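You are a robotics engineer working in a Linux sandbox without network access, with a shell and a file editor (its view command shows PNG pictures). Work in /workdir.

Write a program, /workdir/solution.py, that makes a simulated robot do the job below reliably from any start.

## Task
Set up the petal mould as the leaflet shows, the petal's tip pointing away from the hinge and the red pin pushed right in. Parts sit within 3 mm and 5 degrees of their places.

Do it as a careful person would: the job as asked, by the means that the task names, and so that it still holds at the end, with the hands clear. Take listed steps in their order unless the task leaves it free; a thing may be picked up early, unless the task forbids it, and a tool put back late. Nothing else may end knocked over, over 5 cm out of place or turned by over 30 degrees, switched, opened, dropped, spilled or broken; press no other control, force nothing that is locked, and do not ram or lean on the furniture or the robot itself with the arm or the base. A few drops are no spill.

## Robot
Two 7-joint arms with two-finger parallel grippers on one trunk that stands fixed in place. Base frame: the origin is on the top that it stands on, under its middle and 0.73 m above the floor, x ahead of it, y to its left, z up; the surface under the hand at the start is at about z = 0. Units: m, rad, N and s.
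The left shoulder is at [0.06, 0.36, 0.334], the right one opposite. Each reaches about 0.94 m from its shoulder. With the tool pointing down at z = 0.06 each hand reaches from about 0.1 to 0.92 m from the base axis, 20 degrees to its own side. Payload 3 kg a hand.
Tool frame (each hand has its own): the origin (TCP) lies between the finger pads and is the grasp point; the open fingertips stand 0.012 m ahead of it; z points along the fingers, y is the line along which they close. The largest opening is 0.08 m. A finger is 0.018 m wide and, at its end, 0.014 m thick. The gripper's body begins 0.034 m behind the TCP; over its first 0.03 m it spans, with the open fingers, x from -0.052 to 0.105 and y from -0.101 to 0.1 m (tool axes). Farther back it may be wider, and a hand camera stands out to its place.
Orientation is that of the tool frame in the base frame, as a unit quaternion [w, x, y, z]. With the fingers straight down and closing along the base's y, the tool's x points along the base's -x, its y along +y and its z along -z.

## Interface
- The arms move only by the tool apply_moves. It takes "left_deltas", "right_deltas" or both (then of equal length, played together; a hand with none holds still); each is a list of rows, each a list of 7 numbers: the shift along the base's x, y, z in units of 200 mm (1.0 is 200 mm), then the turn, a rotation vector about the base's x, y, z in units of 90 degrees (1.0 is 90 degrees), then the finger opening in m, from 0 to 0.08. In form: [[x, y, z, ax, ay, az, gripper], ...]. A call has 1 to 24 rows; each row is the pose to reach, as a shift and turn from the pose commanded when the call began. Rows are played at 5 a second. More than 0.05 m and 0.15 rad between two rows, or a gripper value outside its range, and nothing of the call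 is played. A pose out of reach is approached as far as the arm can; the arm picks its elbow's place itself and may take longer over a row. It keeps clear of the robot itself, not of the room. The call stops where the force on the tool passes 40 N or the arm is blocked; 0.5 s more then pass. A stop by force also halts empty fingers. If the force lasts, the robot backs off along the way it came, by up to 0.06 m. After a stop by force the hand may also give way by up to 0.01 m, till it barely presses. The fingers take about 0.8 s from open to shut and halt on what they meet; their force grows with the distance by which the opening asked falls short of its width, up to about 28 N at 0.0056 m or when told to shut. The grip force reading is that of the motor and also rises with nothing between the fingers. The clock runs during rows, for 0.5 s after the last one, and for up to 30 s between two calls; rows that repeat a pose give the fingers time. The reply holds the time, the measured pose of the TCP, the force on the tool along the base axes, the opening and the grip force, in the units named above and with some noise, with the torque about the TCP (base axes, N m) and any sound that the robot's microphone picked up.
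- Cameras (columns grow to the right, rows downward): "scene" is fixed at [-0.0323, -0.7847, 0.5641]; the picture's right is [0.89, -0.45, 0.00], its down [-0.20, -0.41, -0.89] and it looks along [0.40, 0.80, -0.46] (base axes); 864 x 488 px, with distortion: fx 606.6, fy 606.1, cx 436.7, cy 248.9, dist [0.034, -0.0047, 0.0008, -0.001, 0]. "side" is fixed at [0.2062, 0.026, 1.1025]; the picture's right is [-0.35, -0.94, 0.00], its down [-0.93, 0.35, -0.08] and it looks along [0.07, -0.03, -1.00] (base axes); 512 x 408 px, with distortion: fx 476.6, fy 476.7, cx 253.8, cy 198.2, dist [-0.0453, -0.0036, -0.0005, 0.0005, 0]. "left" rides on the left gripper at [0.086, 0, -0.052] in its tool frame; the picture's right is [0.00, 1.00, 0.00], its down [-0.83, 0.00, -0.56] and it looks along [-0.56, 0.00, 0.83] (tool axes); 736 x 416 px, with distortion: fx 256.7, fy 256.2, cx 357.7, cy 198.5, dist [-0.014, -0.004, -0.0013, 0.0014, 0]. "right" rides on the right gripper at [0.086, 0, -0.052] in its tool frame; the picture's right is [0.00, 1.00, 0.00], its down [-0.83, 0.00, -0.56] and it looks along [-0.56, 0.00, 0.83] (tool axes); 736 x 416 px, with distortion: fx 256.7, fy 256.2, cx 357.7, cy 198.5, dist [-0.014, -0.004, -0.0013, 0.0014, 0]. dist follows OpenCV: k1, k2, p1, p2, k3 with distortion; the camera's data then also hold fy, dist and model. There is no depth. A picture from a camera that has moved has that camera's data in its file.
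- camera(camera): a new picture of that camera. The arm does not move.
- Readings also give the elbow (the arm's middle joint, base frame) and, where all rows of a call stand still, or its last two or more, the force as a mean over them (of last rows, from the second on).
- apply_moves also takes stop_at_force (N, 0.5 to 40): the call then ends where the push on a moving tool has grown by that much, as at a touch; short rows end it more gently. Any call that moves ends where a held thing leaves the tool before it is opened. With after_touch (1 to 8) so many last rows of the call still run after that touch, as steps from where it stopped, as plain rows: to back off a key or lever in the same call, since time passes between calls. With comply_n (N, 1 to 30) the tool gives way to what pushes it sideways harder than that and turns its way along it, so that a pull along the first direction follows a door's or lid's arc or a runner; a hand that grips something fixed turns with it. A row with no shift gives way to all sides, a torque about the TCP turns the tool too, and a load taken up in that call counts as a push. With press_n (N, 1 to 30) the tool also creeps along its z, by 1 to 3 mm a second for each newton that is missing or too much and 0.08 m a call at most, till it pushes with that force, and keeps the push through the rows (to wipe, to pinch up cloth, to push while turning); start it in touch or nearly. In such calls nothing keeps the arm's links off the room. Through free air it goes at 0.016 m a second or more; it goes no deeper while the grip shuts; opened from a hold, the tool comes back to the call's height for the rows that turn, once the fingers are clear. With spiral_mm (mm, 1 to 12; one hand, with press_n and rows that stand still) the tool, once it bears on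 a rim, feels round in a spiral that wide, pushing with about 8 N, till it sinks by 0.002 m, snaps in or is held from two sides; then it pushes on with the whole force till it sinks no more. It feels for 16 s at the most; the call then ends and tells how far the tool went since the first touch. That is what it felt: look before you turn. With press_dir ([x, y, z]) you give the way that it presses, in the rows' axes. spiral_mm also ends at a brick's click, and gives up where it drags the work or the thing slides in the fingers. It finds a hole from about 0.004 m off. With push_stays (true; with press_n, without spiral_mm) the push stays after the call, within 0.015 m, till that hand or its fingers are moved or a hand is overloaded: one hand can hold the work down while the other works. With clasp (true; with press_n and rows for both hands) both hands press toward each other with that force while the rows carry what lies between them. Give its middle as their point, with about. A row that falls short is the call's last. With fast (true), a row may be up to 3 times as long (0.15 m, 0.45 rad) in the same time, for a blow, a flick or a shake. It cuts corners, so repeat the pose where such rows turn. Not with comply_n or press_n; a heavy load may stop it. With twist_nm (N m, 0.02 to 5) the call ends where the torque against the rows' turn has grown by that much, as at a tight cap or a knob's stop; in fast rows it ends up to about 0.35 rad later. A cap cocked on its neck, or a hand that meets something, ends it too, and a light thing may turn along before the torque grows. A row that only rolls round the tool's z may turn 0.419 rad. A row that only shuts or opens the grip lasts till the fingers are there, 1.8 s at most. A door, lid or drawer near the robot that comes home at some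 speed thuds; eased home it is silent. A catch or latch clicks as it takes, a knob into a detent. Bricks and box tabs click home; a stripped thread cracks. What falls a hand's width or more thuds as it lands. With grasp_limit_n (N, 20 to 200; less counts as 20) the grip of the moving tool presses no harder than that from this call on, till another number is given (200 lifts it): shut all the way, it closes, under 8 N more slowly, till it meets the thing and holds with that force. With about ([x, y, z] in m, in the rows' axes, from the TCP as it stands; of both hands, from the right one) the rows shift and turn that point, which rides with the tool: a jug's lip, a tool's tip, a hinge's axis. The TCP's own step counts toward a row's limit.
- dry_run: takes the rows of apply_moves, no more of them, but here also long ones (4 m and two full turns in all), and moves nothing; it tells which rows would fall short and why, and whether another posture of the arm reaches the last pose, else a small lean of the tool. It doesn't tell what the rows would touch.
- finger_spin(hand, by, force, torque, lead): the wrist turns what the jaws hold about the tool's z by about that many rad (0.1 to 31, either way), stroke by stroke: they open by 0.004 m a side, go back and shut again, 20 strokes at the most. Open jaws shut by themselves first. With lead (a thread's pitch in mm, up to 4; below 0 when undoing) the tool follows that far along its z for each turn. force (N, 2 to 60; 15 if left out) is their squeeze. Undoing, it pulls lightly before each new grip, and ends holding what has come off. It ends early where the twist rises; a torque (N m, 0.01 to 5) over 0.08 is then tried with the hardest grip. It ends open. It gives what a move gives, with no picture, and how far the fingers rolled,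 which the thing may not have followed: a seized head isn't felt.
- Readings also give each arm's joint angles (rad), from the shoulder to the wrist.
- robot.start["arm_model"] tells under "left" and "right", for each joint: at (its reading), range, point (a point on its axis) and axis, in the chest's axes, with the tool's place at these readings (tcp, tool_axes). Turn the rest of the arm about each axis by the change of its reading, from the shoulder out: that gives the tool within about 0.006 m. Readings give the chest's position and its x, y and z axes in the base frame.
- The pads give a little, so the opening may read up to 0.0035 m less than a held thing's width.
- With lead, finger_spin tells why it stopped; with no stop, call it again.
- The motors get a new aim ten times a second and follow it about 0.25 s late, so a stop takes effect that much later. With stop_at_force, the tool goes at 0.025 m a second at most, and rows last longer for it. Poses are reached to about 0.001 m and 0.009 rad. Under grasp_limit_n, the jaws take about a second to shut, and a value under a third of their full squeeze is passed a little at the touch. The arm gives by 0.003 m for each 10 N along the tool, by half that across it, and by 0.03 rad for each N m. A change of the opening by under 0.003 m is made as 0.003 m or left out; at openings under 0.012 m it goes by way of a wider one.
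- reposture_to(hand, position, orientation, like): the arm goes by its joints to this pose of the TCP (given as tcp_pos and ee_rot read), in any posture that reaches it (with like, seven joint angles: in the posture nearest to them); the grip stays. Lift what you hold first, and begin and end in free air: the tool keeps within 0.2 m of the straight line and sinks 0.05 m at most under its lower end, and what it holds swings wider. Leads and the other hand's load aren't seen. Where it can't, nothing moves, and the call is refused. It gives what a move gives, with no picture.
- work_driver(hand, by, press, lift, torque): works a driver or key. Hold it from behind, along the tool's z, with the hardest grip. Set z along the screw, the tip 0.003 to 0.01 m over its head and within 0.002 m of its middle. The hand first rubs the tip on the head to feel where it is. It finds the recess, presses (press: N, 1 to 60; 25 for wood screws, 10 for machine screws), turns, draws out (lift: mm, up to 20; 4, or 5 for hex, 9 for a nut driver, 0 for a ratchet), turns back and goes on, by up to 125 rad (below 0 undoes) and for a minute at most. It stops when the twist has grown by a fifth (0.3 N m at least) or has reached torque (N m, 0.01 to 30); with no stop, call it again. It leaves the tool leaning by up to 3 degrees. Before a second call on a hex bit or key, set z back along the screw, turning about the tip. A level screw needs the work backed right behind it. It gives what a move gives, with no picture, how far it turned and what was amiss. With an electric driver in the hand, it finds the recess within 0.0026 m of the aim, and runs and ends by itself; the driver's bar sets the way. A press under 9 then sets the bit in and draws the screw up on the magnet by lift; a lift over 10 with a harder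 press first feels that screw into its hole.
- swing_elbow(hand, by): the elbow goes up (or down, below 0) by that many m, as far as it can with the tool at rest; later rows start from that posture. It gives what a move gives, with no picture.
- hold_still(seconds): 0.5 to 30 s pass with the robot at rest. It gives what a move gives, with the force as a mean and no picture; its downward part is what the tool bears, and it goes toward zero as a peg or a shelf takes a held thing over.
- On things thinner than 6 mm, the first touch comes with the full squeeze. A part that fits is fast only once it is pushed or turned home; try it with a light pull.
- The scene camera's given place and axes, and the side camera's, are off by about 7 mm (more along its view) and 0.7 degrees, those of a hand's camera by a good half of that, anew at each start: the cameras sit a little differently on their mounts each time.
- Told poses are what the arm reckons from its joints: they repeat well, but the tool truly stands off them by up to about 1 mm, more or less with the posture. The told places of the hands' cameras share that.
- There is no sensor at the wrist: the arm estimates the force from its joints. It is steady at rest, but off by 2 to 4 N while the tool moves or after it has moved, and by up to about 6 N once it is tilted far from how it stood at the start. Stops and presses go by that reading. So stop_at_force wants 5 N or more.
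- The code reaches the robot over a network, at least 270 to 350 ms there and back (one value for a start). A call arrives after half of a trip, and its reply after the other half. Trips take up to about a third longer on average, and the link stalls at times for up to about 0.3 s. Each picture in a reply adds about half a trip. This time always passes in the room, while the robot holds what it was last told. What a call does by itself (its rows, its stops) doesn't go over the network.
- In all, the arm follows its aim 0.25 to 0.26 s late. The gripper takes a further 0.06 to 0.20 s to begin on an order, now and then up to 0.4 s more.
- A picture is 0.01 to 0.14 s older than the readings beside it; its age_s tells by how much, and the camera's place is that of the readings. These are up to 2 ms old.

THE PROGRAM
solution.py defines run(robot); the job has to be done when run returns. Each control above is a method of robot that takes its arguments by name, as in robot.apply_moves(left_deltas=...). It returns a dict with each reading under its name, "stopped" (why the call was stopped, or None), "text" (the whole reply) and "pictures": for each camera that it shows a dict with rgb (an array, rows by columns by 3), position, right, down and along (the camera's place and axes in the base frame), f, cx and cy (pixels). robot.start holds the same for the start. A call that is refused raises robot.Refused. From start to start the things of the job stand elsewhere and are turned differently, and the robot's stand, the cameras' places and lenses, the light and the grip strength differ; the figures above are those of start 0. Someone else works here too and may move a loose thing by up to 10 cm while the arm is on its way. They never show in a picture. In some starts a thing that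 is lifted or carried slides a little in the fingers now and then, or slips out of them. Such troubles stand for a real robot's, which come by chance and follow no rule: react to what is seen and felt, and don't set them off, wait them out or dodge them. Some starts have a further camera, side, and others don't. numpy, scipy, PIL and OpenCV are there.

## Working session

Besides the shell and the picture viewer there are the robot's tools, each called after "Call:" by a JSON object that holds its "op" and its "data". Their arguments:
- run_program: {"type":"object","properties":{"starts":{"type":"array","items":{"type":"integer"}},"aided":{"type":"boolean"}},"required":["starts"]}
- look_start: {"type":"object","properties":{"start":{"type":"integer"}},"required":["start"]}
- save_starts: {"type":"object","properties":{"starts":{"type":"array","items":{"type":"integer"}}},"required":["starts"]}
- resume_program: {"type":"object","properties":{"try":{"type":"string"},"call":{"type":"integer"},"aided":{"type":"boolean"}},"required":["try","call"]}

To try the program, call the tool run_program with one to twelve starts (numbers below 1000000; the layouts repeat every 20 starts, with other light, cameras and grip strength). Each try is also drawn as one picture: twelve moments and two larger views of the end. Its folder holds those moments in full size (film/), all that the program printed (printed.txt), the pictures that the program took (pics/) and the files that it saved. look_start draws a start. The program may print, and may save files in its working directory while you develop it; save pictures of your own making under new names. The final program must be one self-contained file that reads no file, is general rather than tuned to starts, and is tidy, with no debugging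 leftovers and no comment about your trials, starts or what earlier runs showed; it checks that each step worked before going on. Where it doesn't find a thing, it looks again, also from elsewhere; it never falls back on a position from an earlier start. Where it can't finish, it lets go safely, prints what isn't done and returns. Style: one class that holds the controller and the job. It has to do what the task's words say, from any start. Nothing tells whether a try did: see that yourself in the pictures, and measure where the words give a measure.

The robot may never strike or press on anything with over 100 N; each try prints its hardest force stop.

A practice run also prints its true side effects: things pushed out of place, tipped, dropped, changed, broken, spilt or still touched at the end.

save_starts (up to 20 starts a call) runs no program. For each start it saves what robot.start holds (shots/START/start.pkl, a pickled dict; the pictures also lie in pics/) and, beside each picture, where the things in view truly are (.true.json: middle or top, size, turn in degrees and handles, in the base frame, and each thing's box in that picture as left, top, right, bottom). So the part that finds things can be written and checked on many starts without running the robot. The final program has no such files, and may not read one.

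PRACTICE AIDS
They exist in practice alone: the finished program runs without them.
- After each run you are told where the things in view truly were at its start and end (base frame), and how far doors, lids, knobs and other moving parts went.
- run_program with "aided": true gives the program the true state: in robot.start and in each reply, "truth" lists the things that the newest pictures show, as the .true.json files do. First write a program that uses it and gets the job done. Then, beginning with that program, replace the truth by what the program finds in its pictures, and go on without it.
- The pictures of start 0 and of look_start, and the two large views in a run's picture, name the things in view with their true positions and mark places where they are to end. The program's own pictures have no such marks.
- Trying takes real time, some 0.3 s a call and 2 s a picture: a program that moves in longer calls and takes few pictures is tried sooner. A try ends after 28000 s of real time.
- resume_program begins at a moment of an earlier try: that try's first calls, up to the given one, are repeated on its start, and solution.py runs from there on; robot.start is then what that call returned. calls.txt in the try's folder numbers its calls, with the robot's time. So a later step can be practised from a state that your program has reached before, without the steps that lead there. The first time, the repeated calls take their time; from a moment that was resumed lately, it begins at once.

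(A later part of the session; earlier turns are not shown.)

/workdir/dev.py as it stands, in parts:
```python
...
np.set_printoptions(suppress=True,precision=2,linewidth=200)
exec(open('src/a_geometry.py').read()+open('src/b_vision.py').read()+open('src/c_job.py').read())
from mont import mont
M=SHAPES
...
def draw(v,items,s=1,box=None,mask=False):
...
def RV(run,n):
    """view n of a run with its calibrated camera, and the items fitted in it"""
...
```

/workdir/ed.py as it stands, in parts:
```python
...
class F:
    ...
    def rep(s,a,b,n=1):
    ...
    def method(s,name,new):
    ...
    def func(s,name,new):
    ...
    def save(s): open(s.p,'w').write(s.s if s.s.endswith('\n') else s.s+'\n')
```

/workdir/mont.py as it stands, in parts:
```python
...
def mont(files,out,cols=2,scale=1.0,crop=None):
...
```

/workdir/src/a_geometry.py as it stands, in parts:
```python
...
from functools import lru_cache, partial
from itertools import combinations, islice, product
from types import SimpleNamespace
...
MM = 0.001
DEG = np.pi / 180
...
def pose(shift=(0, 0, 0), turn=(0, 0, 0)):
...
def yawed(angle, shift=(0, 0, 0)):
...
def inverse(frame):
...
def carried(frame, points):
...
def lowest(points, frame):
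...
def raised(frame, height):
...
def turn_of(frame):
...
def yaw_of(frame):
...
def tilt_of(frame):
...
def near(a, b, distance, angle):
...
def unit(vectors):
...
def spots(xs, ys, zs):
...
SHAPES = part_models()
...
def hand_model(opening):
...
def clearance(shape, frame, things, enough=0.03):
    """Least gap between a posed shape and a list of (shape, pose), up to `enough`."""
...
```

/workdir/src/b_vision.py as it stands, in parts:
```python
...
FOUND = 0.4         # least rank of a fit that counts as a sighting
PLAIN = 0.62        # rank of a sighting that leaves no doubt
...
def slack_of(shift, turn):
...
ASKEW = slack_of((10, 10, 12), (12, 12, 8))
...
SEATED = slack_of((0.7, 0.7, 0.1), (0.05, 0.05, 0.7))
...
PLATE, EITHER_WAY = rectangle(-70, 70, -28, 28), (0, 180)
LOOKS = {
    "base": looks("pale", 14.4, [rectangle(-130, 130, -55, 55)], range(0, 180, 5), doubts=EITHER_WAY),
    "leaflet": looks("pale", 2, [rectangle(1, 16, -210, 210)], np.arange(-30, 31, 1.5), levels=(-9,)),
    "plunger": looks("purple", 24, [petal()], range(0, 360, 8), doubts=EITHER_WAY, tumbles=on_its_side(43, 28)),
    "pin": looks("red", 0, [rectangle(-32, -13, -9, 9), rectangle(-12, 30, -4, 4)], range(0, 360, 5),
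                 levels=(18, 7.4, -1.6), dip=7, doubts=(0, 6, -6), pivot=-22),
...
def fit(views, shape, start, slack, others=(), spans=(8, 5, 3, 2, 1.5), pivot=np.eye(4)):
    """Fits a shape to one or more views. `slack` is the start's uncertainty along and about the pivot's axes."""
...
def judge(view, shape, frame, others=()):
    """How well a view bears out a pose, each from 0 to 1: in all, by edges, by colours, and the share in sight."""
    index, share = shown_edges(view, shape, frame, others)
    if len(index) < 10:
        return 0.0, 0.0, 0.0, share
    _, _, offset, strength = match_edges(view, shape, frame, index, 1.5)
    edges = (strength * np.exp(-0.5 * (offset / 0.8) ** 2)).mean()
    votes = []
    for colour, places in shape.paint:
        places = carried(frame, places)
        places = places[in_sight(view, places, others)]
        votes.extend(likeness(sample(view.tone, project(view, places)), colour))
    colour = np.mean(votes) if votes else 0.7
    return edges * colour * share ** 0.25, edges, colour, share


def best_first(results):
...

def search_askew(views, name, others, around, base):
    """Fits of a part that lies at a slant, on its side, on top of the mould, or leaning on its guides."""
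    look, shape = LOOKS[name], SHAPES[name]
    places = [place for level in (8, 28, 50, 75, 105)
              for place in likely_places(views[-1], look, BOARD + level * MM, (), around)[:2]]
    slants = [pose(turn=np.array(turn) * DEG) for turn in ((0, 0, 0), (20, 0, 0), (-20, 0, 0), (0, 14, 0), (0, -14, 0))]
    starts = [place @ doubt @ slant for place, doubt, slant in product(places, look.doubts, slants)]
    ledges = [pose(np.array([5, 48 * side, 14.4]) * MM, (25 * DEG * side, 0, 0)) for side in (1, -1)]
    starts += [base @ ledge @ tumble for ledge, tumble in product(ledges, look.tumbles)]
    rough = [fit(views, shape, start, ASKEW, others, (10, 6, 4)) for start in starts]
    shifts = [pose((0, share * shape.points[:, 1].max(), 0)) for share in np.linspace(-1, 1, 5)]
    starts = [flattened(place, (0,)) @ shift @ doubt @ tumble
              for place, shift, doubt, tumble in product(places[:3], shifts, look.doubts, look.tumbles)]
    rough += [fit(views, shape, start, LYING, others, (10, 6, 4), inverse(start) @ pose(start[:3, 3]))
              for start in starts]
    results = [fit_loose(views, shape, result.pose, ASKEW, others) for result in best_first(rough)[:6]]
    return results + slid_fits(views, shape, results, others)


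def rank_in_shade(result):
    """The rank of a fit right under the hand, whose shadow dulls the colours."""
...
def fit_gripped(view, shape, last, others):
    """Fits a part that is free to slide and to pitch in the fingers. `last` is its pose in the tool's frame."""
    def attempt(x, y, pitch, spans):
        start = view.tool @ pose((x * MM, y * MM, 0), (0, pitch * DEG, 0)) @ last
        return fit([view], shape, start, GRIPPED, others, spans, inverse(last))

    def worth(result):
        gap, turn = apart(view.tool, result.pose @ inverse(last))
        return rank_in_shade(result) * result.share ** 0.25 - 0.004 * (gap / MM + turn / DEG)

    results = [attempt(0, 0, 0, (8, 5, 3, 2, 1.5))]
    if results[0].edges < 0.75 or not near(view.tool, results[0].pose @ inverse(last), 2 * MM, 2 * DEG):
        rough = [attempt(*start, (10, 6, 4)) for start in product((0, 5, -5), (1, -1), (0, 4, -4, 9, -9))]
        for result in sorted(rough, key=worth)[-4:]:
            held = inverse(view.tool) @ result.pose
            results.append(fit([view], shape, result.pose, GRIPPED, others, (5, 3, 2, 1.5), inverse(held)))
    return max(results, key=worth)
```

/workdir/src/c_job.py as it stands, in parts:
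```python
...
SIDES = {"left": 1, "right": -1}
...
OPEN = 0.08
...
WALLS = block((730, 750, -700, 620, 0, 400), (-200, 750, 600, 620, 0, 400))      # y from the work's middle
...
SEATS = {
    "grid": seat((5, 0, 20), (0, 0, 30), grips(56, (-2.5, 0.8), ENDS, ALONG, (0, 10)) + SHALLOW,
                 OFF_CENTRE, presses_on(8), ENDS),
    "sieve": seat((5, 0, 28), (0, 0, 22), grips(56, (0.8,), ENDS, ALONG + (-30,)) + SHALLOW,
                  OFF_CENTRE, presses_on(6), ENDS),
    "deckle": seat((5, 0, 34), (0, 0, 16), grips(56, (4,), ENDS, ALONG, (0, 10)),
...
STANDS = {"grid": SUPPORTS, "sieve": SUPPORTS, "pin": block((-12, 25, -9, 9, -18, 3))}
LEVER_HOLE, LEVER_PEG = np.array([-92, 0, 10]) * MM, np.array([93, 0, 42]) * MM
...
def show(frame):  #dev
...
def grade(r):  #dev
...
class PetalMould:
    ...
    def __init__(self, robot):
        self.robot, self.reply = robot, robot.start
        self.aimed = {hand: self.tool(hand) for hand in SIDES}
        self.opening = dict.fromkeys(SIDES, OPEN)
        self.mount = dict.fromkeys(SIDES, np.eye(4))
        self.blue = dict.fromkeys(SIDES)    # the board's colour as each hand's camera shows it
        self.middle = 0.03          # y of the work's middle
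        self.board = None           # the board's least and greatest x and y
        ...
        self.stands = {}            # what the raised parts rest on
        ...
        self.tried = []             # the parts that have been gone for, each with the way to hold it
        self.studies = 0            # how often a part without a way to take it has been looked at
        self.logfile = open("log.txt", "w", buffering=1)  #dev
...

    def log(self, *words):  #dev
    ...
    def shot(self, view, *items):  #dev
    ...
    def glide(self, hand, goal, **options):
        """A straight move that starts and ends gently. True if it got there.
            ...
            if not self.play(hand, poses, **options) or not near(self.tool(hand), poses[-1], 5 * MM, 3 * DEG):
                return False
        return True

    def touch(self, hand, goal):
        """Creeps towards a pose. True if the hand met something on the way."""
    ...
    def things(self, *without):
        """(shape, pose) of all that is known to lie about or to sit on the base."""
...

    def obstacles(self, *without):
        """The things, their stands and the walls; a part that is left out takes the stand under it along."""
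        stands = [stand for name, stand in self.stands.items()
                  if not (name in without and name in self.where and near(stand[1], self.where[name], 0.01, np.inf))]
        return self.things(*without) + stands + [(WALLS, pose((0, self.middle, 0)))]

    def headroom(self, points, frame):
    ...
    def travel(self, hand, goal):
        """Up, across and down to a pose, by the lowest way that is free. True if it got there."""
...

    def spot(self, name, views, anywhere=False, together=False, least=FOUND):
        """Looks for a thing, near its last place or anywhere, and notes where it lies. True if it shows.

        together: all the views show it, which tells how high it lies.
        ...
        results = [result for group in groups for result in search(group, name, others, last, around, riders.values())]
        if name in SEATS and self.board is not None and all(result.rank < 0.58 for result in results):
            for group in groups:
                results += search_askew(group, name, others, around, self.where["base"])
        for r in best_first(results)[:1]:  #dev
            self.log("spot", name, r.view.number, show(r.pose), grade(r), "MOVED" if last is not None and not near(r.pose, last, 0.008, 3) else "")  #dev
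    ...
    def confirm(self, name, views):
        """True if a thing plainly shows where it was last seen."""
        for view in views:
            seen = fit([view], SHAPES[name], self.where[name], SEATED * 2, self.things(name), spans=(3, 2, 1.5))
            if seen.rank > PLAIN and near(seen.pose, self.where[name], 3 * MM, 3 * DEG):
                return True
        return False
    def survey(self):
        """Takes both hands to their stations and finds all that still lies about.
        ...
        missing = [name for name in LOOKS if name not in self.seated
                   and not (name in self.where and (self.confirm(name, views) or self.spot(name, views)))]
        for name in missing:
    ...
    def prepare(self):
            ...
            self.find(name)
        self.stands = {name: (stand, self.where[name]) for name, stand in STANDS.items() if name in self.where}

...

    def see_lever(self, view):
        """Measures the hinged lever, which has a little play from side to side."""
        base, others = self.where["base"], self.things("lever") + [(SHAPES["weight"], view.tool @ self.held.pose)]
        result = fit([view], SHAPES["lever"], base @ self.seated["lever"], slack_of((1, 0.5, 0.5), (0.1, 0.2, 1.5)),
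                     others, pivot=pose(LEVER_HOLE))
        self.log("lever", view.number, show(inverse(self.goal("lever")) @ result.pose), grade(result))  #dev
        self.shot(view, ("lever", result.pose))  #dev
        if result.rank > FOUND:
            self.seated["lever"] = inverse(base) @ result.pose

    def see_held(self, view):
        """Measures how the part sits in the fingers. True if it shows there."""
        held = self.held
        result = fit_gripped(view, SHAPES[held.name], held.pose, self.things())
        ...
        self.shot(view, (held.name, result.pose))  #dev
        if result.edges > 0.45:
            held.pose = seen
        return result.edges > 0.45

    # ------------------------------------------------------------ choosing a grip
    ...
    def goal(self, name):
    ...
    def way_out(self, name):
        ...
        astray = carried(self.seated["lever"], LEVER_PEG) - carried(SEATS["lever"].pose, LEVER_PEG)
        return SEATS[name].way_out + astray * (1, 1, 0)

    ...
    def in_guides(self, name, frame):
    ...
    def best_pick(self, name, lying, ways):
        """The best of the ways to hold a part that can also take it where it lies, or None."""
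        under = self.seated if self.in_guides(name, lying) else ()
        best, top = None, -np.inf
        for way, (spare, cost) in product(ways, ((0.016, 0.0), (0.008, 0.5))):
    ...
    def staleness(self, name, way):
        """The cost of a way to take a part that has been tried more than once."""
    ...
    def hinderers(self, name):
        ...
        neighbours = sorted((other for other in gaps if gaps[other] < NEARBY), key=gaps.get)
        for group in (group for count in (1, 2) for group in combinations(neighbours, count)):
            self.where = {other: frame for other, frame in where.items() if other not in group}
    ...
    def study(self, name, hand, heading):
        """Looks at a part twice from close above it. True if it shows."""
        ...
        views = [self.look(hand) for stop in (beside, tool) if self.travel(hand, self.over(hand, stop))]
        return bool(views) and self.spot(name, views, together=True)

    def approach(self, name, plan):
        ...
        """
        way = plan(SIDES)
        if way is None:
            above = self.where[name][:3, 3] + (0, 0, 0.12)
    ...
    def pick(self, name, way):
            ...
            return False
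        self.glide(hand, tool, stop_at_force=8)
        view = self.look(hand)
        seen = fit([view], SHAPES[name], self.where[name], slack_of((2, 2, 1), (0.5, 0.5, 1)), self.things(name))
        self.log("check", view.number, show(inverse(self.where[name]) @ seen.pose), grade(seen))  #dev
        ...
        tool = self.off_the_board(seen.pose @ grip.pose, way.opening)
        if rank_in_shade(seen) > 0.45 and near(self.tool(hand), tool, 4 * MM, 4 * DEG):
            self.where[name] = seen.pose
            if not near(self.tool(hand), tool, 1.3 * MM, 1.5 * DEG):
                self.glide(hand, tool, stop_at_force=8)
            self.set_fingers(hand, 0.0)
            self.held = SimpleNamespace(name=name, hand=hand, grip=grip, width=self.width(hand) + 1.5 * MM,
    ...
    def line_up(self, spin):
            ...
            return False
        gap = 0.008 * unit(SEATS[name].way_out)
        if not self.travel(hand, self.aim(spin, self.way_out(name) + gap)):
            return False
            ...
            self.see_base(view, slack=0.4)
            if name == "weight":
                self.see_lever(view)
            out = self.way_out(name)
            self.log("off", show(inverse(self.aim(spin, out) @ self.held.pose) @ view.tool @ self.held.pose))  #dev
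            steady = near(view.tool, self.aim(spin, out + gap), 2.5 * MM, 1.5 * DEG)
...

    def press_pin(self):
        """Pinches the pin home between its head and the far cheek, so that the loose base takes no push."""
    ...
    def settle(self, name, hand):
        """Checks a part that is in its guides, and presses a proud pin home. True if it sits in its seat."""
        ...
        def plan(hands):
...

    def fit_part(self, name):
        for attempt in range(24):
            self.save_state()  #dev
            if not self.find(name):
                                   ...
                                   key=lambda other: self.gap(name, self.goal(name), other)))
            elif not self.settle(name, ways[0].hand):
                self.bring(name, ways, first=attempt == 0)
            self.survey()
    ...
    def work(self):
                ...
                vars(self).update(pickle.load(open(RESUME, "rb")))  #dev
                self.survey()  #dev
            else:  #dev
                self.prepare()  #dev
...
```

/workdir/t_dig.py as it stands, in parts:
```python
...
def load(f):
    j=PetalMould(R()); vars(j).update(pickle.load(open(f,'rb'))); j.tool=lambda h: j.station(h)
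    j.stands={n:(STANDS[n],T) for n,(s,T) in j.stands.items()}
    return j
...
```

```bash
cd /workdir && grep -h " lever [0-9]" runs/04[012]*/log.txt | grep -v "spot\|inspect" | awk '{print $(NF-6),$(NF-4),$(NF-2),$NF}' | sort -n | awk 'NR%4==1' | tr '\n' ';'; echo; awk '{n=substr($1,2)+0} n>=60 && n<=104' runs/042_start180/log.txt | sed -E 's/ q \[.*\] elbow \[[^]]*\]//; s/err \[[^]]*\]//' | cut -c1-190 | grep -v "base "
```

```text
0.03 0.26 0.14 0.40;0.22 0.37 0.83 0.28;0.36 0.75 0.67 0.27;0.40 0.84 0.67 0.28;0.44 0.79 0.76 0.28;0.49 0.69 0.99 0.27;0.53 0.80 0.83 0.40;0.55 0.85 0.83 0.38;
[60 194s]   move right 1 [364.1, -218.9, 31.9, -127.0, 127.4, 0.2]  F [-0.6, 0.2, -0.7] w 0.0549 ; 
[61 196s]   move right 4 [364.5, -218.8, 52.0, -127.2, 127.2, 0.2]  F [-0.3, 0.7, -0.4] w 0.0549 ; 
[61 196s] aside sieve [300.0, -212.5, 9.0, 0.0, 0.0, 60.0]
[62 199s]   move right 8 [319.3, -176.8, 47.8, -90.2, 155.4, -0.2]  F [0.2, 0.0, 0.0] w 0.0549 ; 
[63 199s] held 63 slid [0.8, 1.2, 0.0, 0.0, -0.1, -0.6] rank 0.86 e 0.97 c 0.97 s 0.67
[64 201s]   move right 4 [321.0, -176.9, 42.3, 89.1, -156.4, 0.2]  F [-0.3, -0.7, 0.5] w 0.0549 ; 
[65 203s]   move right 4 [321.4, -176.8, 22.0, 89.1, -156.4, 0.2]  F [0.2, 0.3, -0.4] w 0.0549 ; 
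[66 204s]   move right 1 [321.3, -176.8, 22.0, 89.1, -156.4, 0.2]  F [0.1, -0.6, 0.2] w 0.066 ; 
[67 206s]   move right 5 [320.5, -176.7, 62.2, 89.1, -156.4, 0.2]  F [-1.2, -0.3, 0.4] w 0.066 ; 
[68 208s]   move right 8 [320.9, -177.2, 210.4, 89.1, -156.4, 0.2]  F [0.3, -1.2, -1.0] w 0.066 ; 
[69 210s]   reposture right [0.1, -0.1, -0.4, -0.1, -0.1, 0.2] q [0.39, -0.46, -0.16, 2.63, -0.0, 1.22, 0.26] ; 
[70 212s]   move right 1 [380.0, -277.9, 280.3, -0.0, -165.1, -0.0]  F [-0.2, 1.2, -1.1] w 0.0799 ; 
[72 212s] state saved
[72 212s] NOTE study sieve
[73 217s]   move right 17 [350.0, -211.7, 89.7, 122.4, -121.8, 10.6]  F [1.0, -0.2, 0.6] w 0.0799 ; 
[75 219s]   move right 5 [300.3, -211.6, 89.5, 122.4, -121.8, 10.6]  F [1.1, 1.0, 0.0] w 0.0799 ; 
[76 219s] spot sieve 76 [299.7, -212.2, 8.6, 0.1, -0.1, 59.9] rank 0.87 e 0.94 c 0.99 s 1.00 
[76 219s] way sieve right [0.0, 0.0, 20.5, -116.4, -116.4, -20.5] 0.03 -0.4 
[77 234s]   move right 21 [324.6, -168.6, 88.9, -43.4, -164.5, -3.4]  F [0.2, 0.3, 0.1] w 0.0799 ; 
[79 236s]   move right 5 [299.8, -211.7, 89.3, -44.1, -164.4, -3.6]  F [0.2, 0.6, -1.1] w 0.0799 ; 
[80 236s] spot sieve 80 [299.8, -212.1, 8.7, 0.0, -0.0, 60.0] rank 0.87 e 0.93 c 1.00 s 1.00 
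[80 236s] NOTE drag sieve [-0. 30.  0.]
[81 244s]   move right 1 [299.8, -211.6, 89.2, -44.1, -164.3, -3.6]  F [0.3, 0.5, -1.1] w 0.0299 ; 
[82 246s]   move right 5 [299.8, -211.9, 58.4, -41.1, -155.1, -7.3]  F [-0.8, 0.4, 0.2] w 0.0299 ; 
[83 250s]   move right 12 [299.8, -211.7, 35.5, -41.1, -155.1, -7.3]  F [0.1, 0.3, 0.1] w 0.0299 ; 
[84 252s]   move right 12 [299.5, -212.1, 29.7, -41.1, -155.1, -7.3]  F [-1.5, 0.3, 0.3] w 0.0299 ; stopped in row 7 (right hand): the force on the tool changed by as much as was asked; the 
[85 257s]   move right 23 [300.1, -182.6, 29.6, -41.1, -155.1, -7.3]  F [-1.4, -3.7, 8.7] w 0.0298 ; 
[86 259s]   move right 5 [299.8, -182.0, 67.7, -41.1, -155.1, -7.3]  F [-1.2, -1.0, -0.9] w 0.0299 ; 
[87 262s]   move right 8 [299.4, -182.3, 208.0, -41.1, -155.1, -7.3]  F [-0.5, 1.0, -1.5] w 0.0299 ; 
[88 263s]   reposture right [0.1, 0.4, -0.2, -0.2, -0.2, -0.1] q [0.39, -0.46, -0.16, 2.64, -0.0, 1.21, 0.25] ; 
[89 265s]   move right 1 [380.2, -277.8, 280.0, 0.3, -165.2, -0.2]  F [-0.8, 0.6, 0.9] w 0.0797 ; 
[91 265s] spot weight 91 [386.6, -122.7, 9.0, 0.0, -0.0, 2.7] rank 0.95 e 0.95 c 1.00 s 1.00 
[91 265s] state saved
[91 265s] way sieve right [26.0, -0.0, 12.8, 0.0, 180.0, 0.0] 0.072 3.51 
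[92 271s]   move right 12 [256.7, -157.9, 89.4, 85.5, -148.2, 7.6]  F [0.0, 0.2, 0.3] w 0.0797 ; 
[94 273s]   move right 5 [300.3, -183.1, 89.6, 85.5, -148.2, 7.6]  F [-0.7, 0.3, -0.8] w 0.0797 ; 
[95 273s] spot sieve 95 [301.2, -183.5, 8.3, 0.1, -0.1, 59.8] rank 0.84 e 0.91 c 1.00 s 0.96 
[96 278s]   move right 1 [300.3, -183.1, 89.6, 85.5, -148.2, 7.6]  F [-1.0, 0.3, -0.7] w 0.0717 ; 
[97 280s]   move right 5 [314.5, -161.8, 61.5, -89.6, 156.0, -0.4]  F [-0.9, -0.8, 0.4] w 0.0717 ; 
[98 282s]   move right 5 [314.0, -161.4, 21.5, -89.6, 156.0, -0.4]  F [0.2, 0.0, 0.8] w 0.0717 ; stopped in row 5 (right hand): the force on the tool passed its limit at 40 N (the readings a
[99 282s] check 99 [-0.0, 0.1, 0.2, 0.0, -0.1, 0.0] rank 0.88 e 0.98 c 0.91 s 0.92
[100 285s]   move right 1 [314.0, -161.4, 21.7, -89.6, 156.0, -0.4]  F [0.1, 0.2, 0.9] w 0.0549 ; 
[101 286s]   move right 4 [314.0, -161.8, 41.9, -89.6, 156.0, -0.4]  F [-1.0, -0.6, -1.0] w 0.0549 ; 
[102 288s]   move right 4 [313.9, -161.5, 71.2, -89.6, 156.0, -0.4]  F [-0.5, 0.5, -1.6] w 0.0549 ; 
[103 291s]   move right 10 [350.3, 57.1, 103.0, 127.3, -127.3, 0.5]  F [-0.7, -0.5, -1.3] w 0.0549 ; 
[104 291s] held 104 slid [-0.1, 0.4, 0.7, 0.1, -3.0, 0.1] rank 0.93 e 0.97 c 1.00 s 0.82
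```

```bash
cd /workdir && cat runs/042_start180/printed.txt | head; grep -n "hardest" runs/042_start180/log.txt | tail -1; grep -n "^ *98 " runs/042_start180/calls.txt | cut -c1-300; cat > t_a.py <<'E'
from t_dig import *
run='042_start180'; j=load(f'runs/{run}/state91.pkl'); ims=[]
for n in (95,99):
    v,it=RV(run,n)
    ims.append(draw(v,[(M['sieve'],it['sieve']),j.stands['sieve']],1))
print(show(j.stands['sieve'][1]), clearance(hand_model(0.072),v.tool,[j.stands['sieve']]), lowest(hand_model(0.072).sparse,v.tool))
mont(ims,'v/m.png',2)
E
python3 t_a.py; grep -l "passed its limit" runs/0[234]*/log.txt | wc -l;  grep -H "passed its limit" runs/0[34]*/log.txt | sed -E 's/ q \[.*//; s/runs.//' | cut -c1-200 | tail -12
```

```text
98:98 282.3 s apply_moves
[ 364.77 -262.1    18.67   89.91    0.01] 0.016013982920106657 0.009272985441603362
6
042_start180/log.txt:[98 282s]   move right 5 [314.0, -161.4, 21.5, -89.6, 156.0, -0.4] err [-0.2, -0.3, -0.3, -0.2, -0.2, -0.1] F [0.2, 0.0, 0.8] w 0.0717
```

View /workdir/v/m.png

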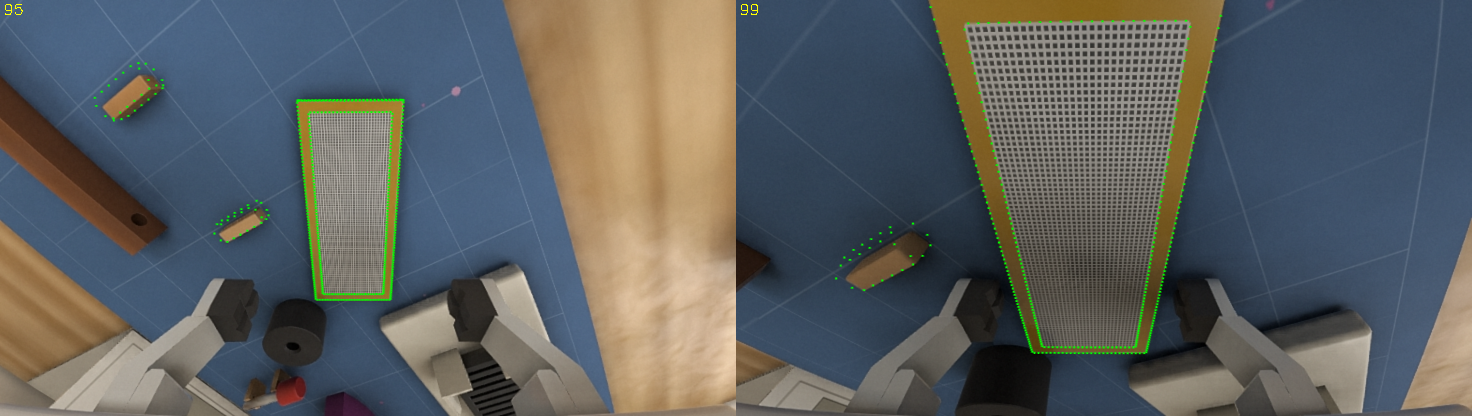

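```bash
cd /workdir && grep "passed its limit" runs/042_start180/log.txt | sed -E 's/.*; stopped/stopped/'; grep -H "passed its limit" runs/0[012]*/log.txt | sed -E 's/ q \[.*//; s/runs.//' | cut -c1-200 | tail -8; cat ed.py
```

```text
stopped in row 5 (right hand): the force on the tool passed its limit at 40 N (the readings are from after the stop); the commanded pose is now the measured one
020_start60/log.txt:[67 215s]   move left 10 [379.9, 549.5, 280.4, 0.5, -164.7, 0.3] err [-0.1, -14.3, 0.4, -0.2, 0.3, 0.4] F [-0.6, -1.7, 1.9] w 0.0798
020_start60/log.txt:[213 494s]   move left 10 [378.7, 550.8, 277.0, -0.3, -164.4, -2.5] err [-1.3, -13.0, -3.0, 1.7, 0.6, -0.5] F [-1.4, -5.9, 2.1] w 0.0798
020_start63/log.txt:[87 275s]   move left 10 [378.9, 500.2, 278.2, -0.3, -164.8, -1.7] err [-1.1, -15.8, -1.8, 1.1, 0.2, -0.4] F [0.1, -7.3, 1.0] w 0.08
020_start63/log.txt:[102 308s]   move left 10 [378.8, 500.3, 279.0, -1.0, -164.9, -2.0] err [-1.2, -15.7, -1.0, 1.3, 0.1, -0.9] F [0.9, -6.6, -0.4] w 0.08
020_start63/log.txt:[273 664s]   move left 10 [379.5, 500.1, 278.8, -0.5, -164.9, -1.3] err [-0.5, -15.9, -1.2, 0.9, 0.1, -0.5] F [0.7, -5.3, 0.5] w 0.08
023_start91/log.txt:[253 602s]   move right 23 [460.7, -267.7, 21.7, 176.4, -35.6, 0.5] err [-11.3, 14.7, -11.2, -0.1, 0.0, -0.1] F [-0.3, 2.6, -0.5] w 0.0302
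028_start96/log.txt:[139 344s]   move right 4 [239.7, -80.5, 22.1, 173.2, -45.5, 3.8] err [-0.2, -0.6, 4.8, -0.1, -0.2, 0.1] F [-0.6, 0.1, 0.0] w 0.0552
029_start94/log.txt:[183 578s]   move left 5 [303.2, 364.9, 31.2, 0.7, -160.1, -0.0] err [0.9, -0.3, 7.8, 0.0, -0.1, 0.2] F [0.0, -2.8, 2.9] w 0.0299
import re
class F:
    def __init__(s,p): s.p='src/'+p; s.s=open(s.p).read()
    def rep(s,a,b,n=1):
        assert s.s.count(a)==n,(a,s.s.count(a)); s.s=s.s.replace(a,b)
    def method(s,name,new):
        m=re.search(r'    def '+name+r'\(self.*?(?=\n    def |\n    # ---|\n\nRESUME)',s.s,re.S)
        s.s=s.s[:m.start()]+new.strip('\n')+'\n'+s.s[m.end():]
    def func(s,name,new):
        m=re.search(r'^def '+name+r'\(.*?(?=\n\n\n|\Z)',s.s,re.S|re.M)
        s.s=s.s[:m.start()]+new.strip('\n')+s.s[m.end():]
    def save(s): open(s.p,'w').write(s.s if s.s.endswith('\n') else s.s+'\n')
```

```bash
cd /workdir && awk '{n=substr($1,2)+0} n>=349 && n<=400' runs/042_start188/log.txt | grep -v "  move\|reposture\|  base" | cut -c1-150; python3 ov.py 042_start188 2 1 - 357 358 365 377
```

```text
[349 750s] held 349 slid [-0.2, -0.1, 0.0, -0.0, -0.3, -0.0] rank 0.39 e 0.73 c 0.61 s 0.60
[349 750s] base 349 [274.3, 34.8, 9.2, 0.0, -0.0, -90.2] rank 0.58 e 0.84 c 0.89 s 0.37
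[349 750s] short [21.1  1.3  0.4]
[358 767s] spot weight 358 [304.3, 9.2, 25.6, 66.9, 66.7, 71.1] rank 0.56 e 0.79 c 1.00 s 0.70 MOVED
[358 767s] state saved
[358 767s] NOTE study weight
[365 794s] spot weight 365 [260.1, 145.0, 23.3, 61.8, 56.0, 70.2] rank 0.24 e 0.79 c 0.70 s 0.41 MOVED
[365 794s] way weight left [0.1, 13.5, 22.5, 85.9, -86.3, 56.4] 0.059 0.38 ROUGH
[374 827s] spot weight 374 [304.8, 7.8, 9.0, 0.0, -0.0, 90.5] rank 0.20 e 0.26 c 0.95 s 0.43 MOVED
[378 847s] state saved
[378 847s] NOTE study weight
[386 864s] spot weight 386 [302.6, 6.9, 9.0, -0.0, -0.0, 90.3] rank 0.14 e 0.27 c 0.66 s 0.38 MOVED
[386 864s] way weight left [0.1, 13.5, 22.5, 85.9, -86.3, 56.4] 0.059 0.38 ROUGH
[394 890s] spot weight 394 [273.5, 135.5, 12.1, -22.1, 9.7, -1.2] rank 0.25 e 0.66 c 1.00 s 0.21 MOVED
[398 907s] state saved
[398 907s] NOTE study weight
```

View /workdir/v/m.png

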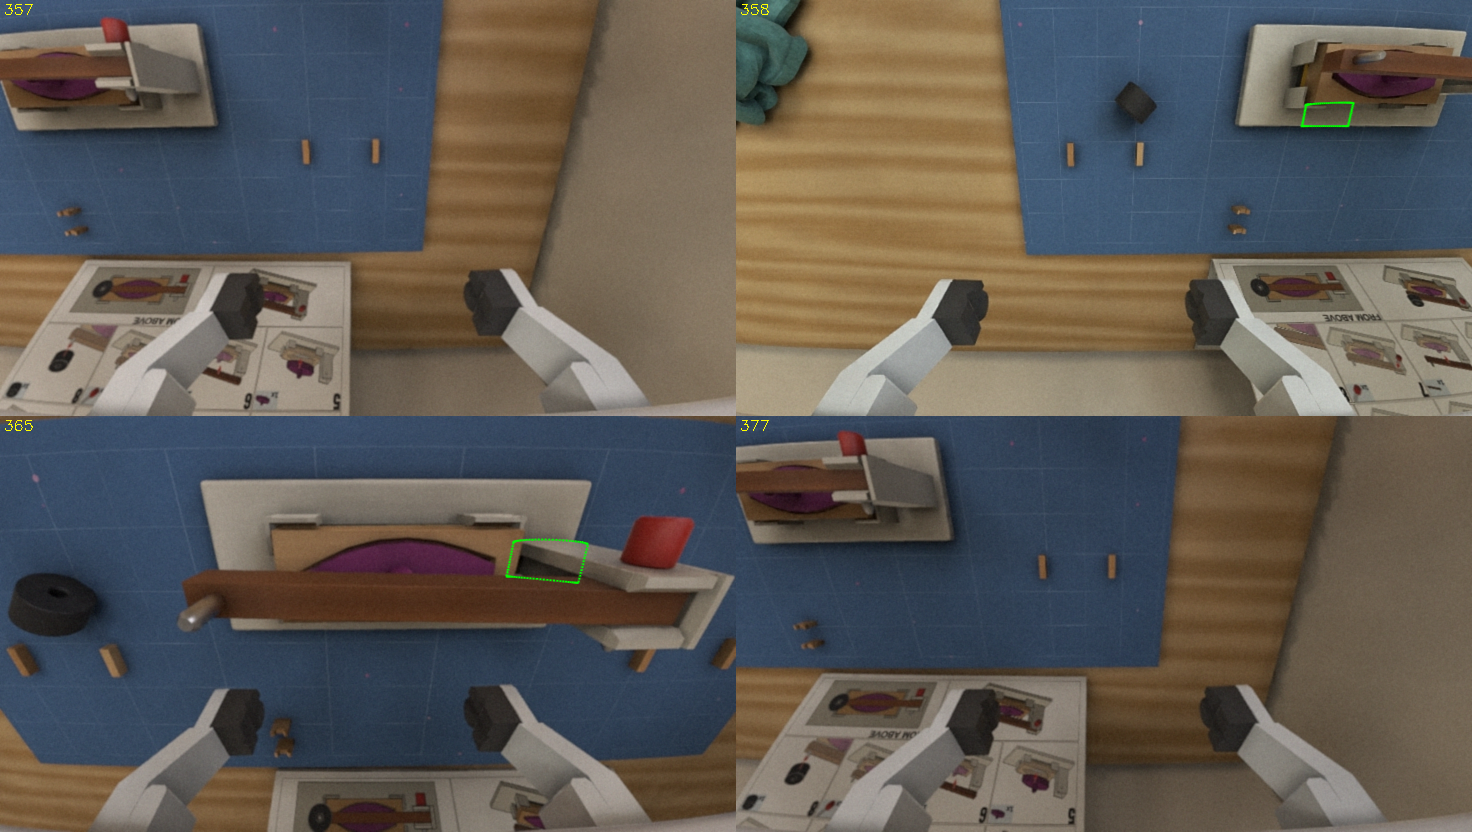

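```bash
cd /workdir && cp -r src src_bak_0950 && cat > p1.py <<'E'
from ed import F
v=F('b_vision.py')
v.rep('''def search_askew(views, name, others, around, base):
    """Fits of a part that lies at a slant, on its side, on top of the mould, or leaning on its guides."""
    look, shape = LOOKS[name], SHAPES[name]
''','''def leaning_poses(name):
    """Poses on the base in which a part stands against the guides, or a plate lies half in them and half on them."""
    look, floor = LOOKS[name], SEATS[name].pose[2, 3] / MM
    poses = [pose(np.array([5, 48 * side, 14.4]) * MM, (25 * DEG * side, 0, 0)) @ tumble
             for side, tumble in product((1, -1), look.tumbles)]
    for side, edge in product((1, -1), (-20, -12, -4, 4)) if look.outlines[0] is PLATE else ():
        low_edge = pose(np.array([5, side * edge, floor]) * MM, (side * np.arctan2(44 - floor, 31 - edge), 0, 0))
        poses += [low_edge @ pose((0, side * 28 * MM, 0)) @ doubt for doubt in look.doubts]
    return poses


def search_askew(views, name, others, around, base):
    """Fits of a part that lies at a slant, on its side, or in or on the mould."""
    look, shape = LOOKS[name], SHAPES[name]
''')
v.rep('''    ledges = [pose(np.array([5, 48 * side, 14.4]) * MM, (25 * DEG * side, 0, 0)) for side in (1, -1)]
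    starts += [base @ ledge @ tumble for ledge, tumble in product(ledges, look.tumbles)]
    rough = [fit(views, shape, start, ASKEW, others, (10, 6, 4)) for start in starts]
''','''    starts += [base @ on for on in [SEATS[name].pose, *leaning_poses(name)]]
    rough = [fit(views, shape, start, ASKEW, others, (10, 6, 4)) for start in starts]
''')
v.rep('''    def attempt(x, y, pitch, spans):
        start = view.tool @ pose((x * MM, y * MM, 0), (0, pitch * DEG, 0)) @ last
''','''    def attempt(x, y, z, pitch, spans):
        start = view.tool @ pose(np.array([x, y, z]) * MM, (0, pitch * DEG, 0)) @ last
''')
v.rep('''attempt(0, 0, 0, (8, 5''','''attempt(0, 0, 0, 0, (8, 5''')
v.rep('''        rough = [attempt(*start, (10, 6, 4)) for start in product((0, 5, -5), (1, -1), (0, 4, -4, 9, -9))]
''','''        starts = spots((0, 5, -5), (1, -1), (0,)) + spots((0,), (0,), (6, 12, 18))
        rough = [attempt(*start, pitch, (10, 6, 4)) for start, pitch in product(starts, (0, 4, -4, 9, -9))]
''')
v.save()

c=F('c_job.py')
c.rep('''        self.studies = 0 ''','''        self.mirages = []           # the parts that a close look didn't show, each with where it had seemed to lie
        self.studies = 0 ''')
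c.method('obstacles','''
    def obstacles(self, *without):
        """The things, their stands and the walls."""
        stands = [stand for name, stand in self.stands.items() if name not in without]
        return self.things(*without) + stands + [(WALLS, pose((0, self.middle, 0)))]
''')
c.rep('''{name: (stand, self.where[name]) for name, stand in STANDS.items() if name in self.where}''',
 '''{f"{name} stand": (stand, self.where[name])
                       for name, stand in STANDS.items() if name in self.where}''')
c.rep('''        under = self.seated if self.in_guides(name, lying) else ()
''','''        under = [stand for stand, (_, place) in self.stands.items() if near(place, lying, 0.01, np.inf)]
        under += self.seated if self.in_guides(name, lying) else ()
''')
c.rep('''    def spot(self, name, views, anywhere=False, together=False, least=FOUND):
        """Looks for a thing, near its last place or anywhere, and notes where it lies. True if it shows.
''','''    def distrust(self, name, frame):
        """How much less a sighting from afar counts at a place where close looks have shown nothing."""
        return 0.15 * sum(part == name and near(frame, place, 0.02, np.inf) for part, place in self.mirages)

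    def spot(self, name, views, anywhere=False, together=False, least=FOUND):
        """Looks for a thing, near its last place or anywhere, and notes where it lies. The sighting's rank, or 0.
''')
c.rep('''        if name in SEATS and self.board is not None and all(result.rank < 0.58 for result in results):
            for group in groups:
                results += search_askew(group, name, others, around, self.where["base"])
''','''        if name in SEATS and self.board is not None and all(result.rank < 0.7 for result in results):
            for group in groups:
                results += search_askew(group, name, others, around, self.where["base"])
        for result in () if together else results:
            result.rank -= self.distrust(name, result.pose)
''')
c.rep('''            return False
        self.where[name] = best_first(results)[0].pose
        return True
''','''            return 0.0
        best = best_first(results)[0]
        self.where[name] = best.pose
        return best.rank
''')
c.rep('''        for view in views:
            seen = fit([view], SHAPES[name], self.where[name], SEATED * 2, self.things(name), spans=(3, 2, 1.5))
            if seen.rank > PLAIN and near(seen.pose, self.where[name], 3 * MM, 3 * DEG):
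''','''        last = self.where[name]
        for view in views:
            seen = fit([view], SHAPES[name], last, SEATED * 2, self.things(name), spans=(3, 2, 1.5))
            if seen.rank - self.distrust(name, last) > PLAIN and near(seen.pose, last, 3 * MM, 3 * DEG):
''')
c.rep('''(self.confirm(name, views) or self.spot(name, views)))]''','''(self.confirm(name, views) or self.spot(name, views) > PLAIN))]''')
c.rep('''        return bool(views) and self.spot(name, views, together=True)
''','''        if not views:
            return False
        if self.spot(name, views, together=True):
            self.mirages = [(part, place) for part, place in self.mirages if part != name]
            return True
        self.mirages.append((name, lying))
        return False
''')
c.method('see_lever','''
    def see_lever(self, view):
        """Measures the hinged lever, which has play from side to side."""
        base, others = self.where["base"], self.things("lever") + [(SHAPES["weight"], view.tool @ self.held.pose)]
        hinge, slack = pose(LEVER_HOLE), slack_of((1, 0.5, 0.5), (0.1, 0.2, 1.5))
        starts = [base @ self.seated["lever"] @ hinge @ yawed(turn * DEG) @ inverse(hinge) for turn in range(-3, 4)]
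        result = best_first(fit([view], SHAPES["lever"], start, slack, others, (5, 3, 2, 1.5), hinge)
                            for start in starts)[0]
        self.log("lever", view.number, show(inverse(self.goal("lever")) @ result.pose), grade(result))  #dev
        self.shot(view, ("lever", result.pose))  #dev
        if rank_in_shade(result) > 0.5:
            self.seated["lever"] = inverse(base) @ result.pose
''')
c.rep('''        if result.edges > 0.45:
            held.pose = seen
        return result.edges > 0.45
''','''        shows = rank_in_shade(result) > 0.45
        if shows:
            held.pose = seen
        return shows
''')
c.rep('''        return SEATS[name].way_out + astray * (1, 1, 0)''','''        return SEATS[name].way_out + astray * (1.3, 1.3, 0)''')
c.rep('''        gap = 0.008 * unit(SEATS[name].way_out)
''','''        if name == "weight":
            self.see_lever(view)
        gap = 0.008 * unit(SEATS[name].way_out)
''')
c.rep('''        self.glide(hand, tool, stop_at_force=8)
        view = self.look(hand)
''','''        short = pose((0, 0, -1.5 * MM))
        self.glide(hand, tool @ short, stop_at_force=8)
        view = self.look(hand)
''')
c.rep('''near(self.tool(hand), tool, 4 * MM, 4 * DEG):
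            self.where[name] = seen.pose
            if not near(self.tool(hand), tool, 1.3 * MM, 1.5 * DEG):
                self.glide(hand, tool, stop_at_force=8)
''','''near(self.tool(hand), tool @ short, 4 * MM, 4 * DEG):
            self.where[name] = seen.pose
            self.glide(hand, tool, stop_at_force=8)
''')
c.rep('''    def press_pin(self):''','''    def leans_in(self, name):
        """True if a plate lies with one long edge down in the guides and the other up on them."""
        on = inverse(self.where["base"]) @ self.where[name]
        return (LOOKS[name].outlines[0] is PLATE and 9 * DEG < tilt_of(on) < 55 * DEG
                and any(near(on, leaning, 8 * MM, 10 * DEG) for leaning in leaning_poses(name)))

    def tip_in(self, name, way):
        """Pushes such a plate's upper edge with one of the open fingers, till it drops between the guides."""
        hand, base = way.hand, self.where["base"]
        across = carried(inverse(base) @ self.where[name], SHAPES[name].sparse)[:, 1]
        edge, tool = across[np.abs(across).argmax()], self.goal(name) @ way.spin @ way.grip.pose
        tool = raised(tool, base[2, 3] + 0.038 - lowest(hand_model(OPEN).sparse, tool))
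        start, end = (pose(base[:3, 1] * np.sign(edge) * (finger - OPEN / 2)) @ tool
                      for finger in (abs(edge) + 7 * MM, 28.3 * MM))
        self.log("NOTE tip in", name, round(edge / MM, 1))  #dev
        if self.travel(hand, raised(start, 0.045)):
            if self.glide(hand, start, stop_at_force=6) and not self.touch(hand, end):
                self.where[name] = self.goal(name)
            self.glide(hand, raised(start, 0.045))

    def press_pin(self):''')
c.rep('''        way = plan(SIDES)
        if first and way''','''        if self.leans_in(name) and self.staleness(name, ways[0]) < 1:
            self.tried.append((name, ways[0]))
            if self.study(name, ways[0].hand, yaw_of(self.goal(name) @ ways[0].spin @ ways[0].grip.pose)):
                if self.leans_in(name):
                    self.tip_in(name, ways[0])
            return
        way = plan(SIDES)
        if first and way''')
c.save()
E
python3 p1.py && grep -n "stands" t_*.py | head; sed -i 's/j.stands={n:(STANDS\[n\],T) for n,(s,T) in j.stands.items()}/j.stands={n.split()[0]+" stand":(STANDS[n.split()[0]],T) for n,(s,T) in j.stands.items()}/' t_dig.py; python3 t_see.py 042_start191 sieve 71 70 71 73,75 77,79 | cut -c1-150
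```

```text
t_a.py:5:    ims.append(draw(v,[(M['sieve'],it['sieve']),j.stands['sieve']],1))
t_a.py:6:print(show(j.stands['sieve'][1]), clearance(hand_model(0.072),v.tool,[j.stands['sieve']]), lowest(hand_model(0.072).sparse,v.tool))
t_dig.py:6:    j.stands={n:(STANDS[n],T) for n,(s,T) in j.stands.items()}
t_plan.py:8:    j.stands={name: (box, j.where[name]) for name, box in STANDS.items()}
spot sieve 70 [292.  56.  75. -91.  18.] rank 0.60 e 0.85 c 0.86 s 0.91 MOVED
    [292.  56.  75. -91.  18.] 9s
spot sieve 71 [288.  29.  47. -90.  19.] rank 0.84 e 0.95 c 1.00 s 0.97 MOVED
    [288.  29.  47. -90.  19.] 8s
spot sieve 75 [288.  31.  46. -90.  19.] rank 0.83 e 0.95 c 1.00 s 0.95 MOVED
    [288.  31.  46. -90.  19.] 15s
spot sieve 79 [288.  30.  46. -90.  19.] rank 0.84 e 0.95 c 1.00 s 0.93 MOVED
    [288.  30.  46. -90.  19.] 16s
```

```bash
cd /workdir && cat > p2.py <<'E'
from ed import F
c=F('c_job.py')
c.rep('''        if self.leans_in(name) and self.staleness(name, ways[0]) < 1:
            self.tried.append((name, ways[0]))
            if self.study(name, ways[0].hand, yaw_of(self.goal(name) @ ways[0].spin @ ways[0].grip.pose)):
                if self.leans_in(name):
                    self.tip_in(name, ways[0])
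            return
''','')
c.method('leans_in','''
    def leans_in(self, name):
        """True if a plate lies with one long edge down in the guides and the other up on them."""
        on = inverse(self.where["base"]) @ self.where[name]
        return 9 * DEG < tilt_of(on) < 55 * DEG and any(
            near(on @ spin, leaning, 8 * MM, 10 * DEG) for leaning, spin in product(leanings(name), SEATS[name].spins))
''')
c.method('tip_in','''
    def tip_in(self, name, way):
        """Pushes a leaning plate's upper edge with one of the open fingers, till it drops between the guides."""
        hand, base, tool = way.hand, self.where["base"], self.goal(name) @ way.spin @ way.grip.pose
        if not self.study(name, hand, yaw_of(tool)) or not self.leans_in(name):
            return
        edge = max(carried(inverse(base) @ self.where[name], SHAPES[name].sparse)[:, 1], key=abs)
        tool = raised(tool, base[2, 3] + 0.038 - lowest(hand_model(OPEN).sparse, tool))
        start, end = (pose(base[:3, 1] * np.sign(edge) * (finger - OPEN / 2)) @ tool
                      for finger in (abs(edge) + 7 * MM, 28.3 * MM))
        self.log("NOTE tip in", name, round(edge / MM, 1))  #dev
        if self.travel(hand, raised(start, 0.045)):
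            if self.glide(hand, start, stop_at_force=6) and not self.touch(hand, end):
                self.where[name] = self.goal(name)
            self.glide(hand, raised(start, 0.045))
''')
c.rep('''            elif not self.settle(name, ways[0].hand):
''','''            elif self.leans_in(name) and next(pushes) < 3:
                self.tip_in(name, ways[0])
            elif not self.settle(name, ways[0].hand):
''')
c.rep('''    def fit_part(self, name):
''','''    def fit_part(self, name):
        pushes = count()
''')
c.rep('''        for group in (group for count in (1, 2) for group in combinations(neighbours, count)):''','''        for group in (group for size in (1, 2) for group in combinations(neighbours, size)):''')
c.rep('''                self.survey()  #dev
''','''                self.stands = {n.split()[0] + " stand": s for n, s in self.stands.items()}  #dev
                self.survey()  #dev
''')
c.save()
v=F('b_vision.py')
v.func('leaning_poses','''
def leanings(name):
    """The poses on the base in which a plate lies half in the guides and half on them."""
    look, floor = LOOKS[name], SEATS[name].pose[2, 3] / MM
    low_edges = [(side, pose(np.array([5, side * y, floor]) * MM, (side * np.arctan2(44 - floor, 31 - y), 0, 0)))
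                 for side, y in product((1, -1), (-20, -12, -4, 4)) if look.outlines[0] is PLATE]
    return [edge @ pose((0, side * 28 * MM, 0)) @ doubt for (side, edge), doubt in product(low_edges, look.doubts)]
''')
v.rep('''    starts += [base @ on for on in [SEATS[name].pose, *leaning_poses(name)]]
''','''    ledges = [pose(np.array([5, 48 * side, 14.4]) * MM, (25 * DEG * side, 0, 0)) for side in (1, -1)]
    starts += [base @ ledge @ tumble for ledge, tumble in product(ledges, look.tumbles)]
    starts += [base @ on for on in [SEATS[name].pose, *leanings(name)]]
''')
v.save()
g=F('a_geometry.py')
g.rep('from itertools import combinations, islice, product','from itertools import combinations, count, islice, product')
g.save()
E
python3 p2.py; grep -n "count\b" src/*.py | grep -v "#dev" | cut -c1-150; grep -h " spot " runs/04[12]*/log.txt | awk '{for(i=1;i<=NF;i++) if($i=="rank") r=$(i+1); n[$4]++; if(r>=0.58&&r<0.7) m[$4]++; if(r<0.58) l[$4]++} END{for(k in n) print k,n[k],m[k]+0,l[k]+0}'
cat > t_a.py <<'E'
from t_dig import *
run='042_start188'; j=load(f'runs/{run}/state270.pkl'); j.log=lambda *a: print(*a); j.shot=lambda *a: None
show=lambda T: np.round(np.r_[T[:3,3]/MM,turn_of(T)/DEG],1)
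v,it=RV(run,249); grip=inverse(v.tool)@it['weight']; s0=j.seated['lever']
for n in (253,255,257):
    v,it=RV(run,n); v.number=n; j.held=SimpleNamespace(name='weight',pose=grip); j.where.pop('weight',0); j.see_held(v); j.seated['lever']=s0; j.see_lever(v)
for n in (288,290,297,299):
    v,it=RV(run,n); v.number=n; j.held=SimpleNamespace(name='weight',pose=inverse(v.tool)@it['weight']); j.seated['lever']=s0; j.see_lever(v)
j=load(f'runs/{run}/state358.pkl'); j.log=lambda *a: print(*a); j.shot=lambda *a: None
vs=[]
for n,h in ((357,'left'),(358,'right')):
    v,_=RV(run,n); v.number=n; v.camera=v.told@j.mount[h]; vs.append(v)
t=time.time(); j.spot('weight',vs,anywhere=True); print(time.time()-t)
E
python3 t_a.py
```

```text
src/a_geometry.py:9:from itertools import combinations, count, islice, product
src/a_geometry.py:94:def circle(radius, middle=(0, 0), count=24):
src/a_geometry.py:95:    angles = np.arange(count) * 2 * np.pi / count
src/a_geometry.py:111:def turned(profile, middle=(0, 0), axis=2, count=24):
src/a_geometry.py:112:    return [lifted(circle(radius, middle, count), level, axis) for level, radius in profile]
src/a_geometry.py:233:                        turned([(10, 4), (39, 4), (42, 2.2)], (93, 0), count=16)],
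src/a_geometry.py:238:                      turned([(-20, 4), (28, 4), (32, 1.3)], axis=0, count=16)], [],
src/a_geometry.py:241:        "weight": model([turned([(0, 22), (25.6, 22)], count=36)], [(lifted(circle(5.3, count=16), 25.6), up)],
src/a_geometry.py:242:                        [("black", lifted(circle(14, count=10), 25.6))], [(-22, 22, -22, 22, 0, 26, 22)]),
src/b_vision.py:186:    Span and offset count pixels, or thirds of a millimetre for points so near that a pixel is less.
src/b_vision.py:356:    count = 0
src/b_vision.py:362:                count += 1
src/b_vision.py:363:    layers[..., 1:] /= count
src/b_vision.py:405:    """Fits from along the length of the best one, if that is poor: a long part's ends count little in a fit."""
src/c_job.py:1088:        pushes = count()
deckle 94 0 3
grid 72 0 0
sieve 155 4 57
weight 126 0 43
base 25 2 1
leaflet 34 0 0
pin 81 29 2
plunger 81 0 0
lever 72 4 0
held 253 slid [ 0.43  0.83 21.55 -0.    1.22] rank 0.70 e 0.73 c 1.00 s 0.83
lever 253 [-0.76 -0.72 -0.93 -0.4   0.1 ] rank 0.56 e 0.86 c 0.75 s 0.57
held 255 slid [ 0.47  0.94 21.6  -0.03  1.24] rank 0.66 e 0.77 c 0.90 s 0.83
lever 255 [ 0.27 -3.64 -0.41 -1.98  0.12] rank 0.28 e 0.64 c 0.70 s 0.16
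held 257 slid [ 0.17  0.68 21.43  0.04  0.91] rank 0.70 e 0.80 c 0.92 s 0.82
lever 257 [ 0.47 -3.7  -0.22 -2.01  0.05] rank 0.28 e 0.66 c 0.70 s 0.13
lever 288 [-0.92 -4.27 -0.45 -2.43  0.13] rank 0.53 e 0.88 c 0.80 s 0.32
lever 290 [-1.03 -4.28 -0.13 -2.36  0.04] rank 0.52 e 0.74 c 1.00 s 0.23
lever 297 [-0.74 -4.24 -0.5  -2.39  0.15] rank 0.46 e 0.90 c 0.68 s 0.32
lever 299 [-0.57 -4.14 -0.26 -2.31  0.07] rank 0.53 e 0.76 c 1.00 s 0.24
spot weight 358 [ 293.09 -216.48   24.5    49.67   90.2 ] rank 0.76 e 0.86 c 1.00 s 1.00 MOVED
15.92359733581543
```

```bash
cd /workdir && cat > p3.py <<'E'
from ed import F
g=F('a_geometry.py')
g.rep('combinations, count, islice','combinations, islice'); g.save()
c=F('c_job.py')
c.rep('pushes = count()','pushes = 0')
c.rep('''            elif self.leans_in(name) and next(pushes) < 3:
''','''            elif pushes < 3 and self.leans_in(name):
                pushes += 1
''')
c.rep('''        if name in SEATS and self.board is not None and all(result.rank < 0.7 for result in results):
''','''        if name in SEATS and self.board is not None and all(self.doubtful(name, result) for result in results):
''')
c.rep('''    def distrust(self, name, frame):''','''    def doubtful(self, name, result):
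        """True if a fit is poor, or only fair and puts the part into the base."""
        sunk = clearance(SHAPES[name], result.pose, [(SHAPES["base"], self.where["base"])]) < 0
        return result.rank < (0.78 if sunk else 0.58)

    def distrust(self, name, frame):''')
c.save()
E
python3 p3.py; ./build.sh dev 042_start191/state71.pkl; grep -n "^71 \|^69 \|^70 " runs/042_start191/calls.txt
```

```text
1905 solution.py
69:69 189.8 s apply_moves
70:70 190.1 s camera
71:71 190.7 s camera
```

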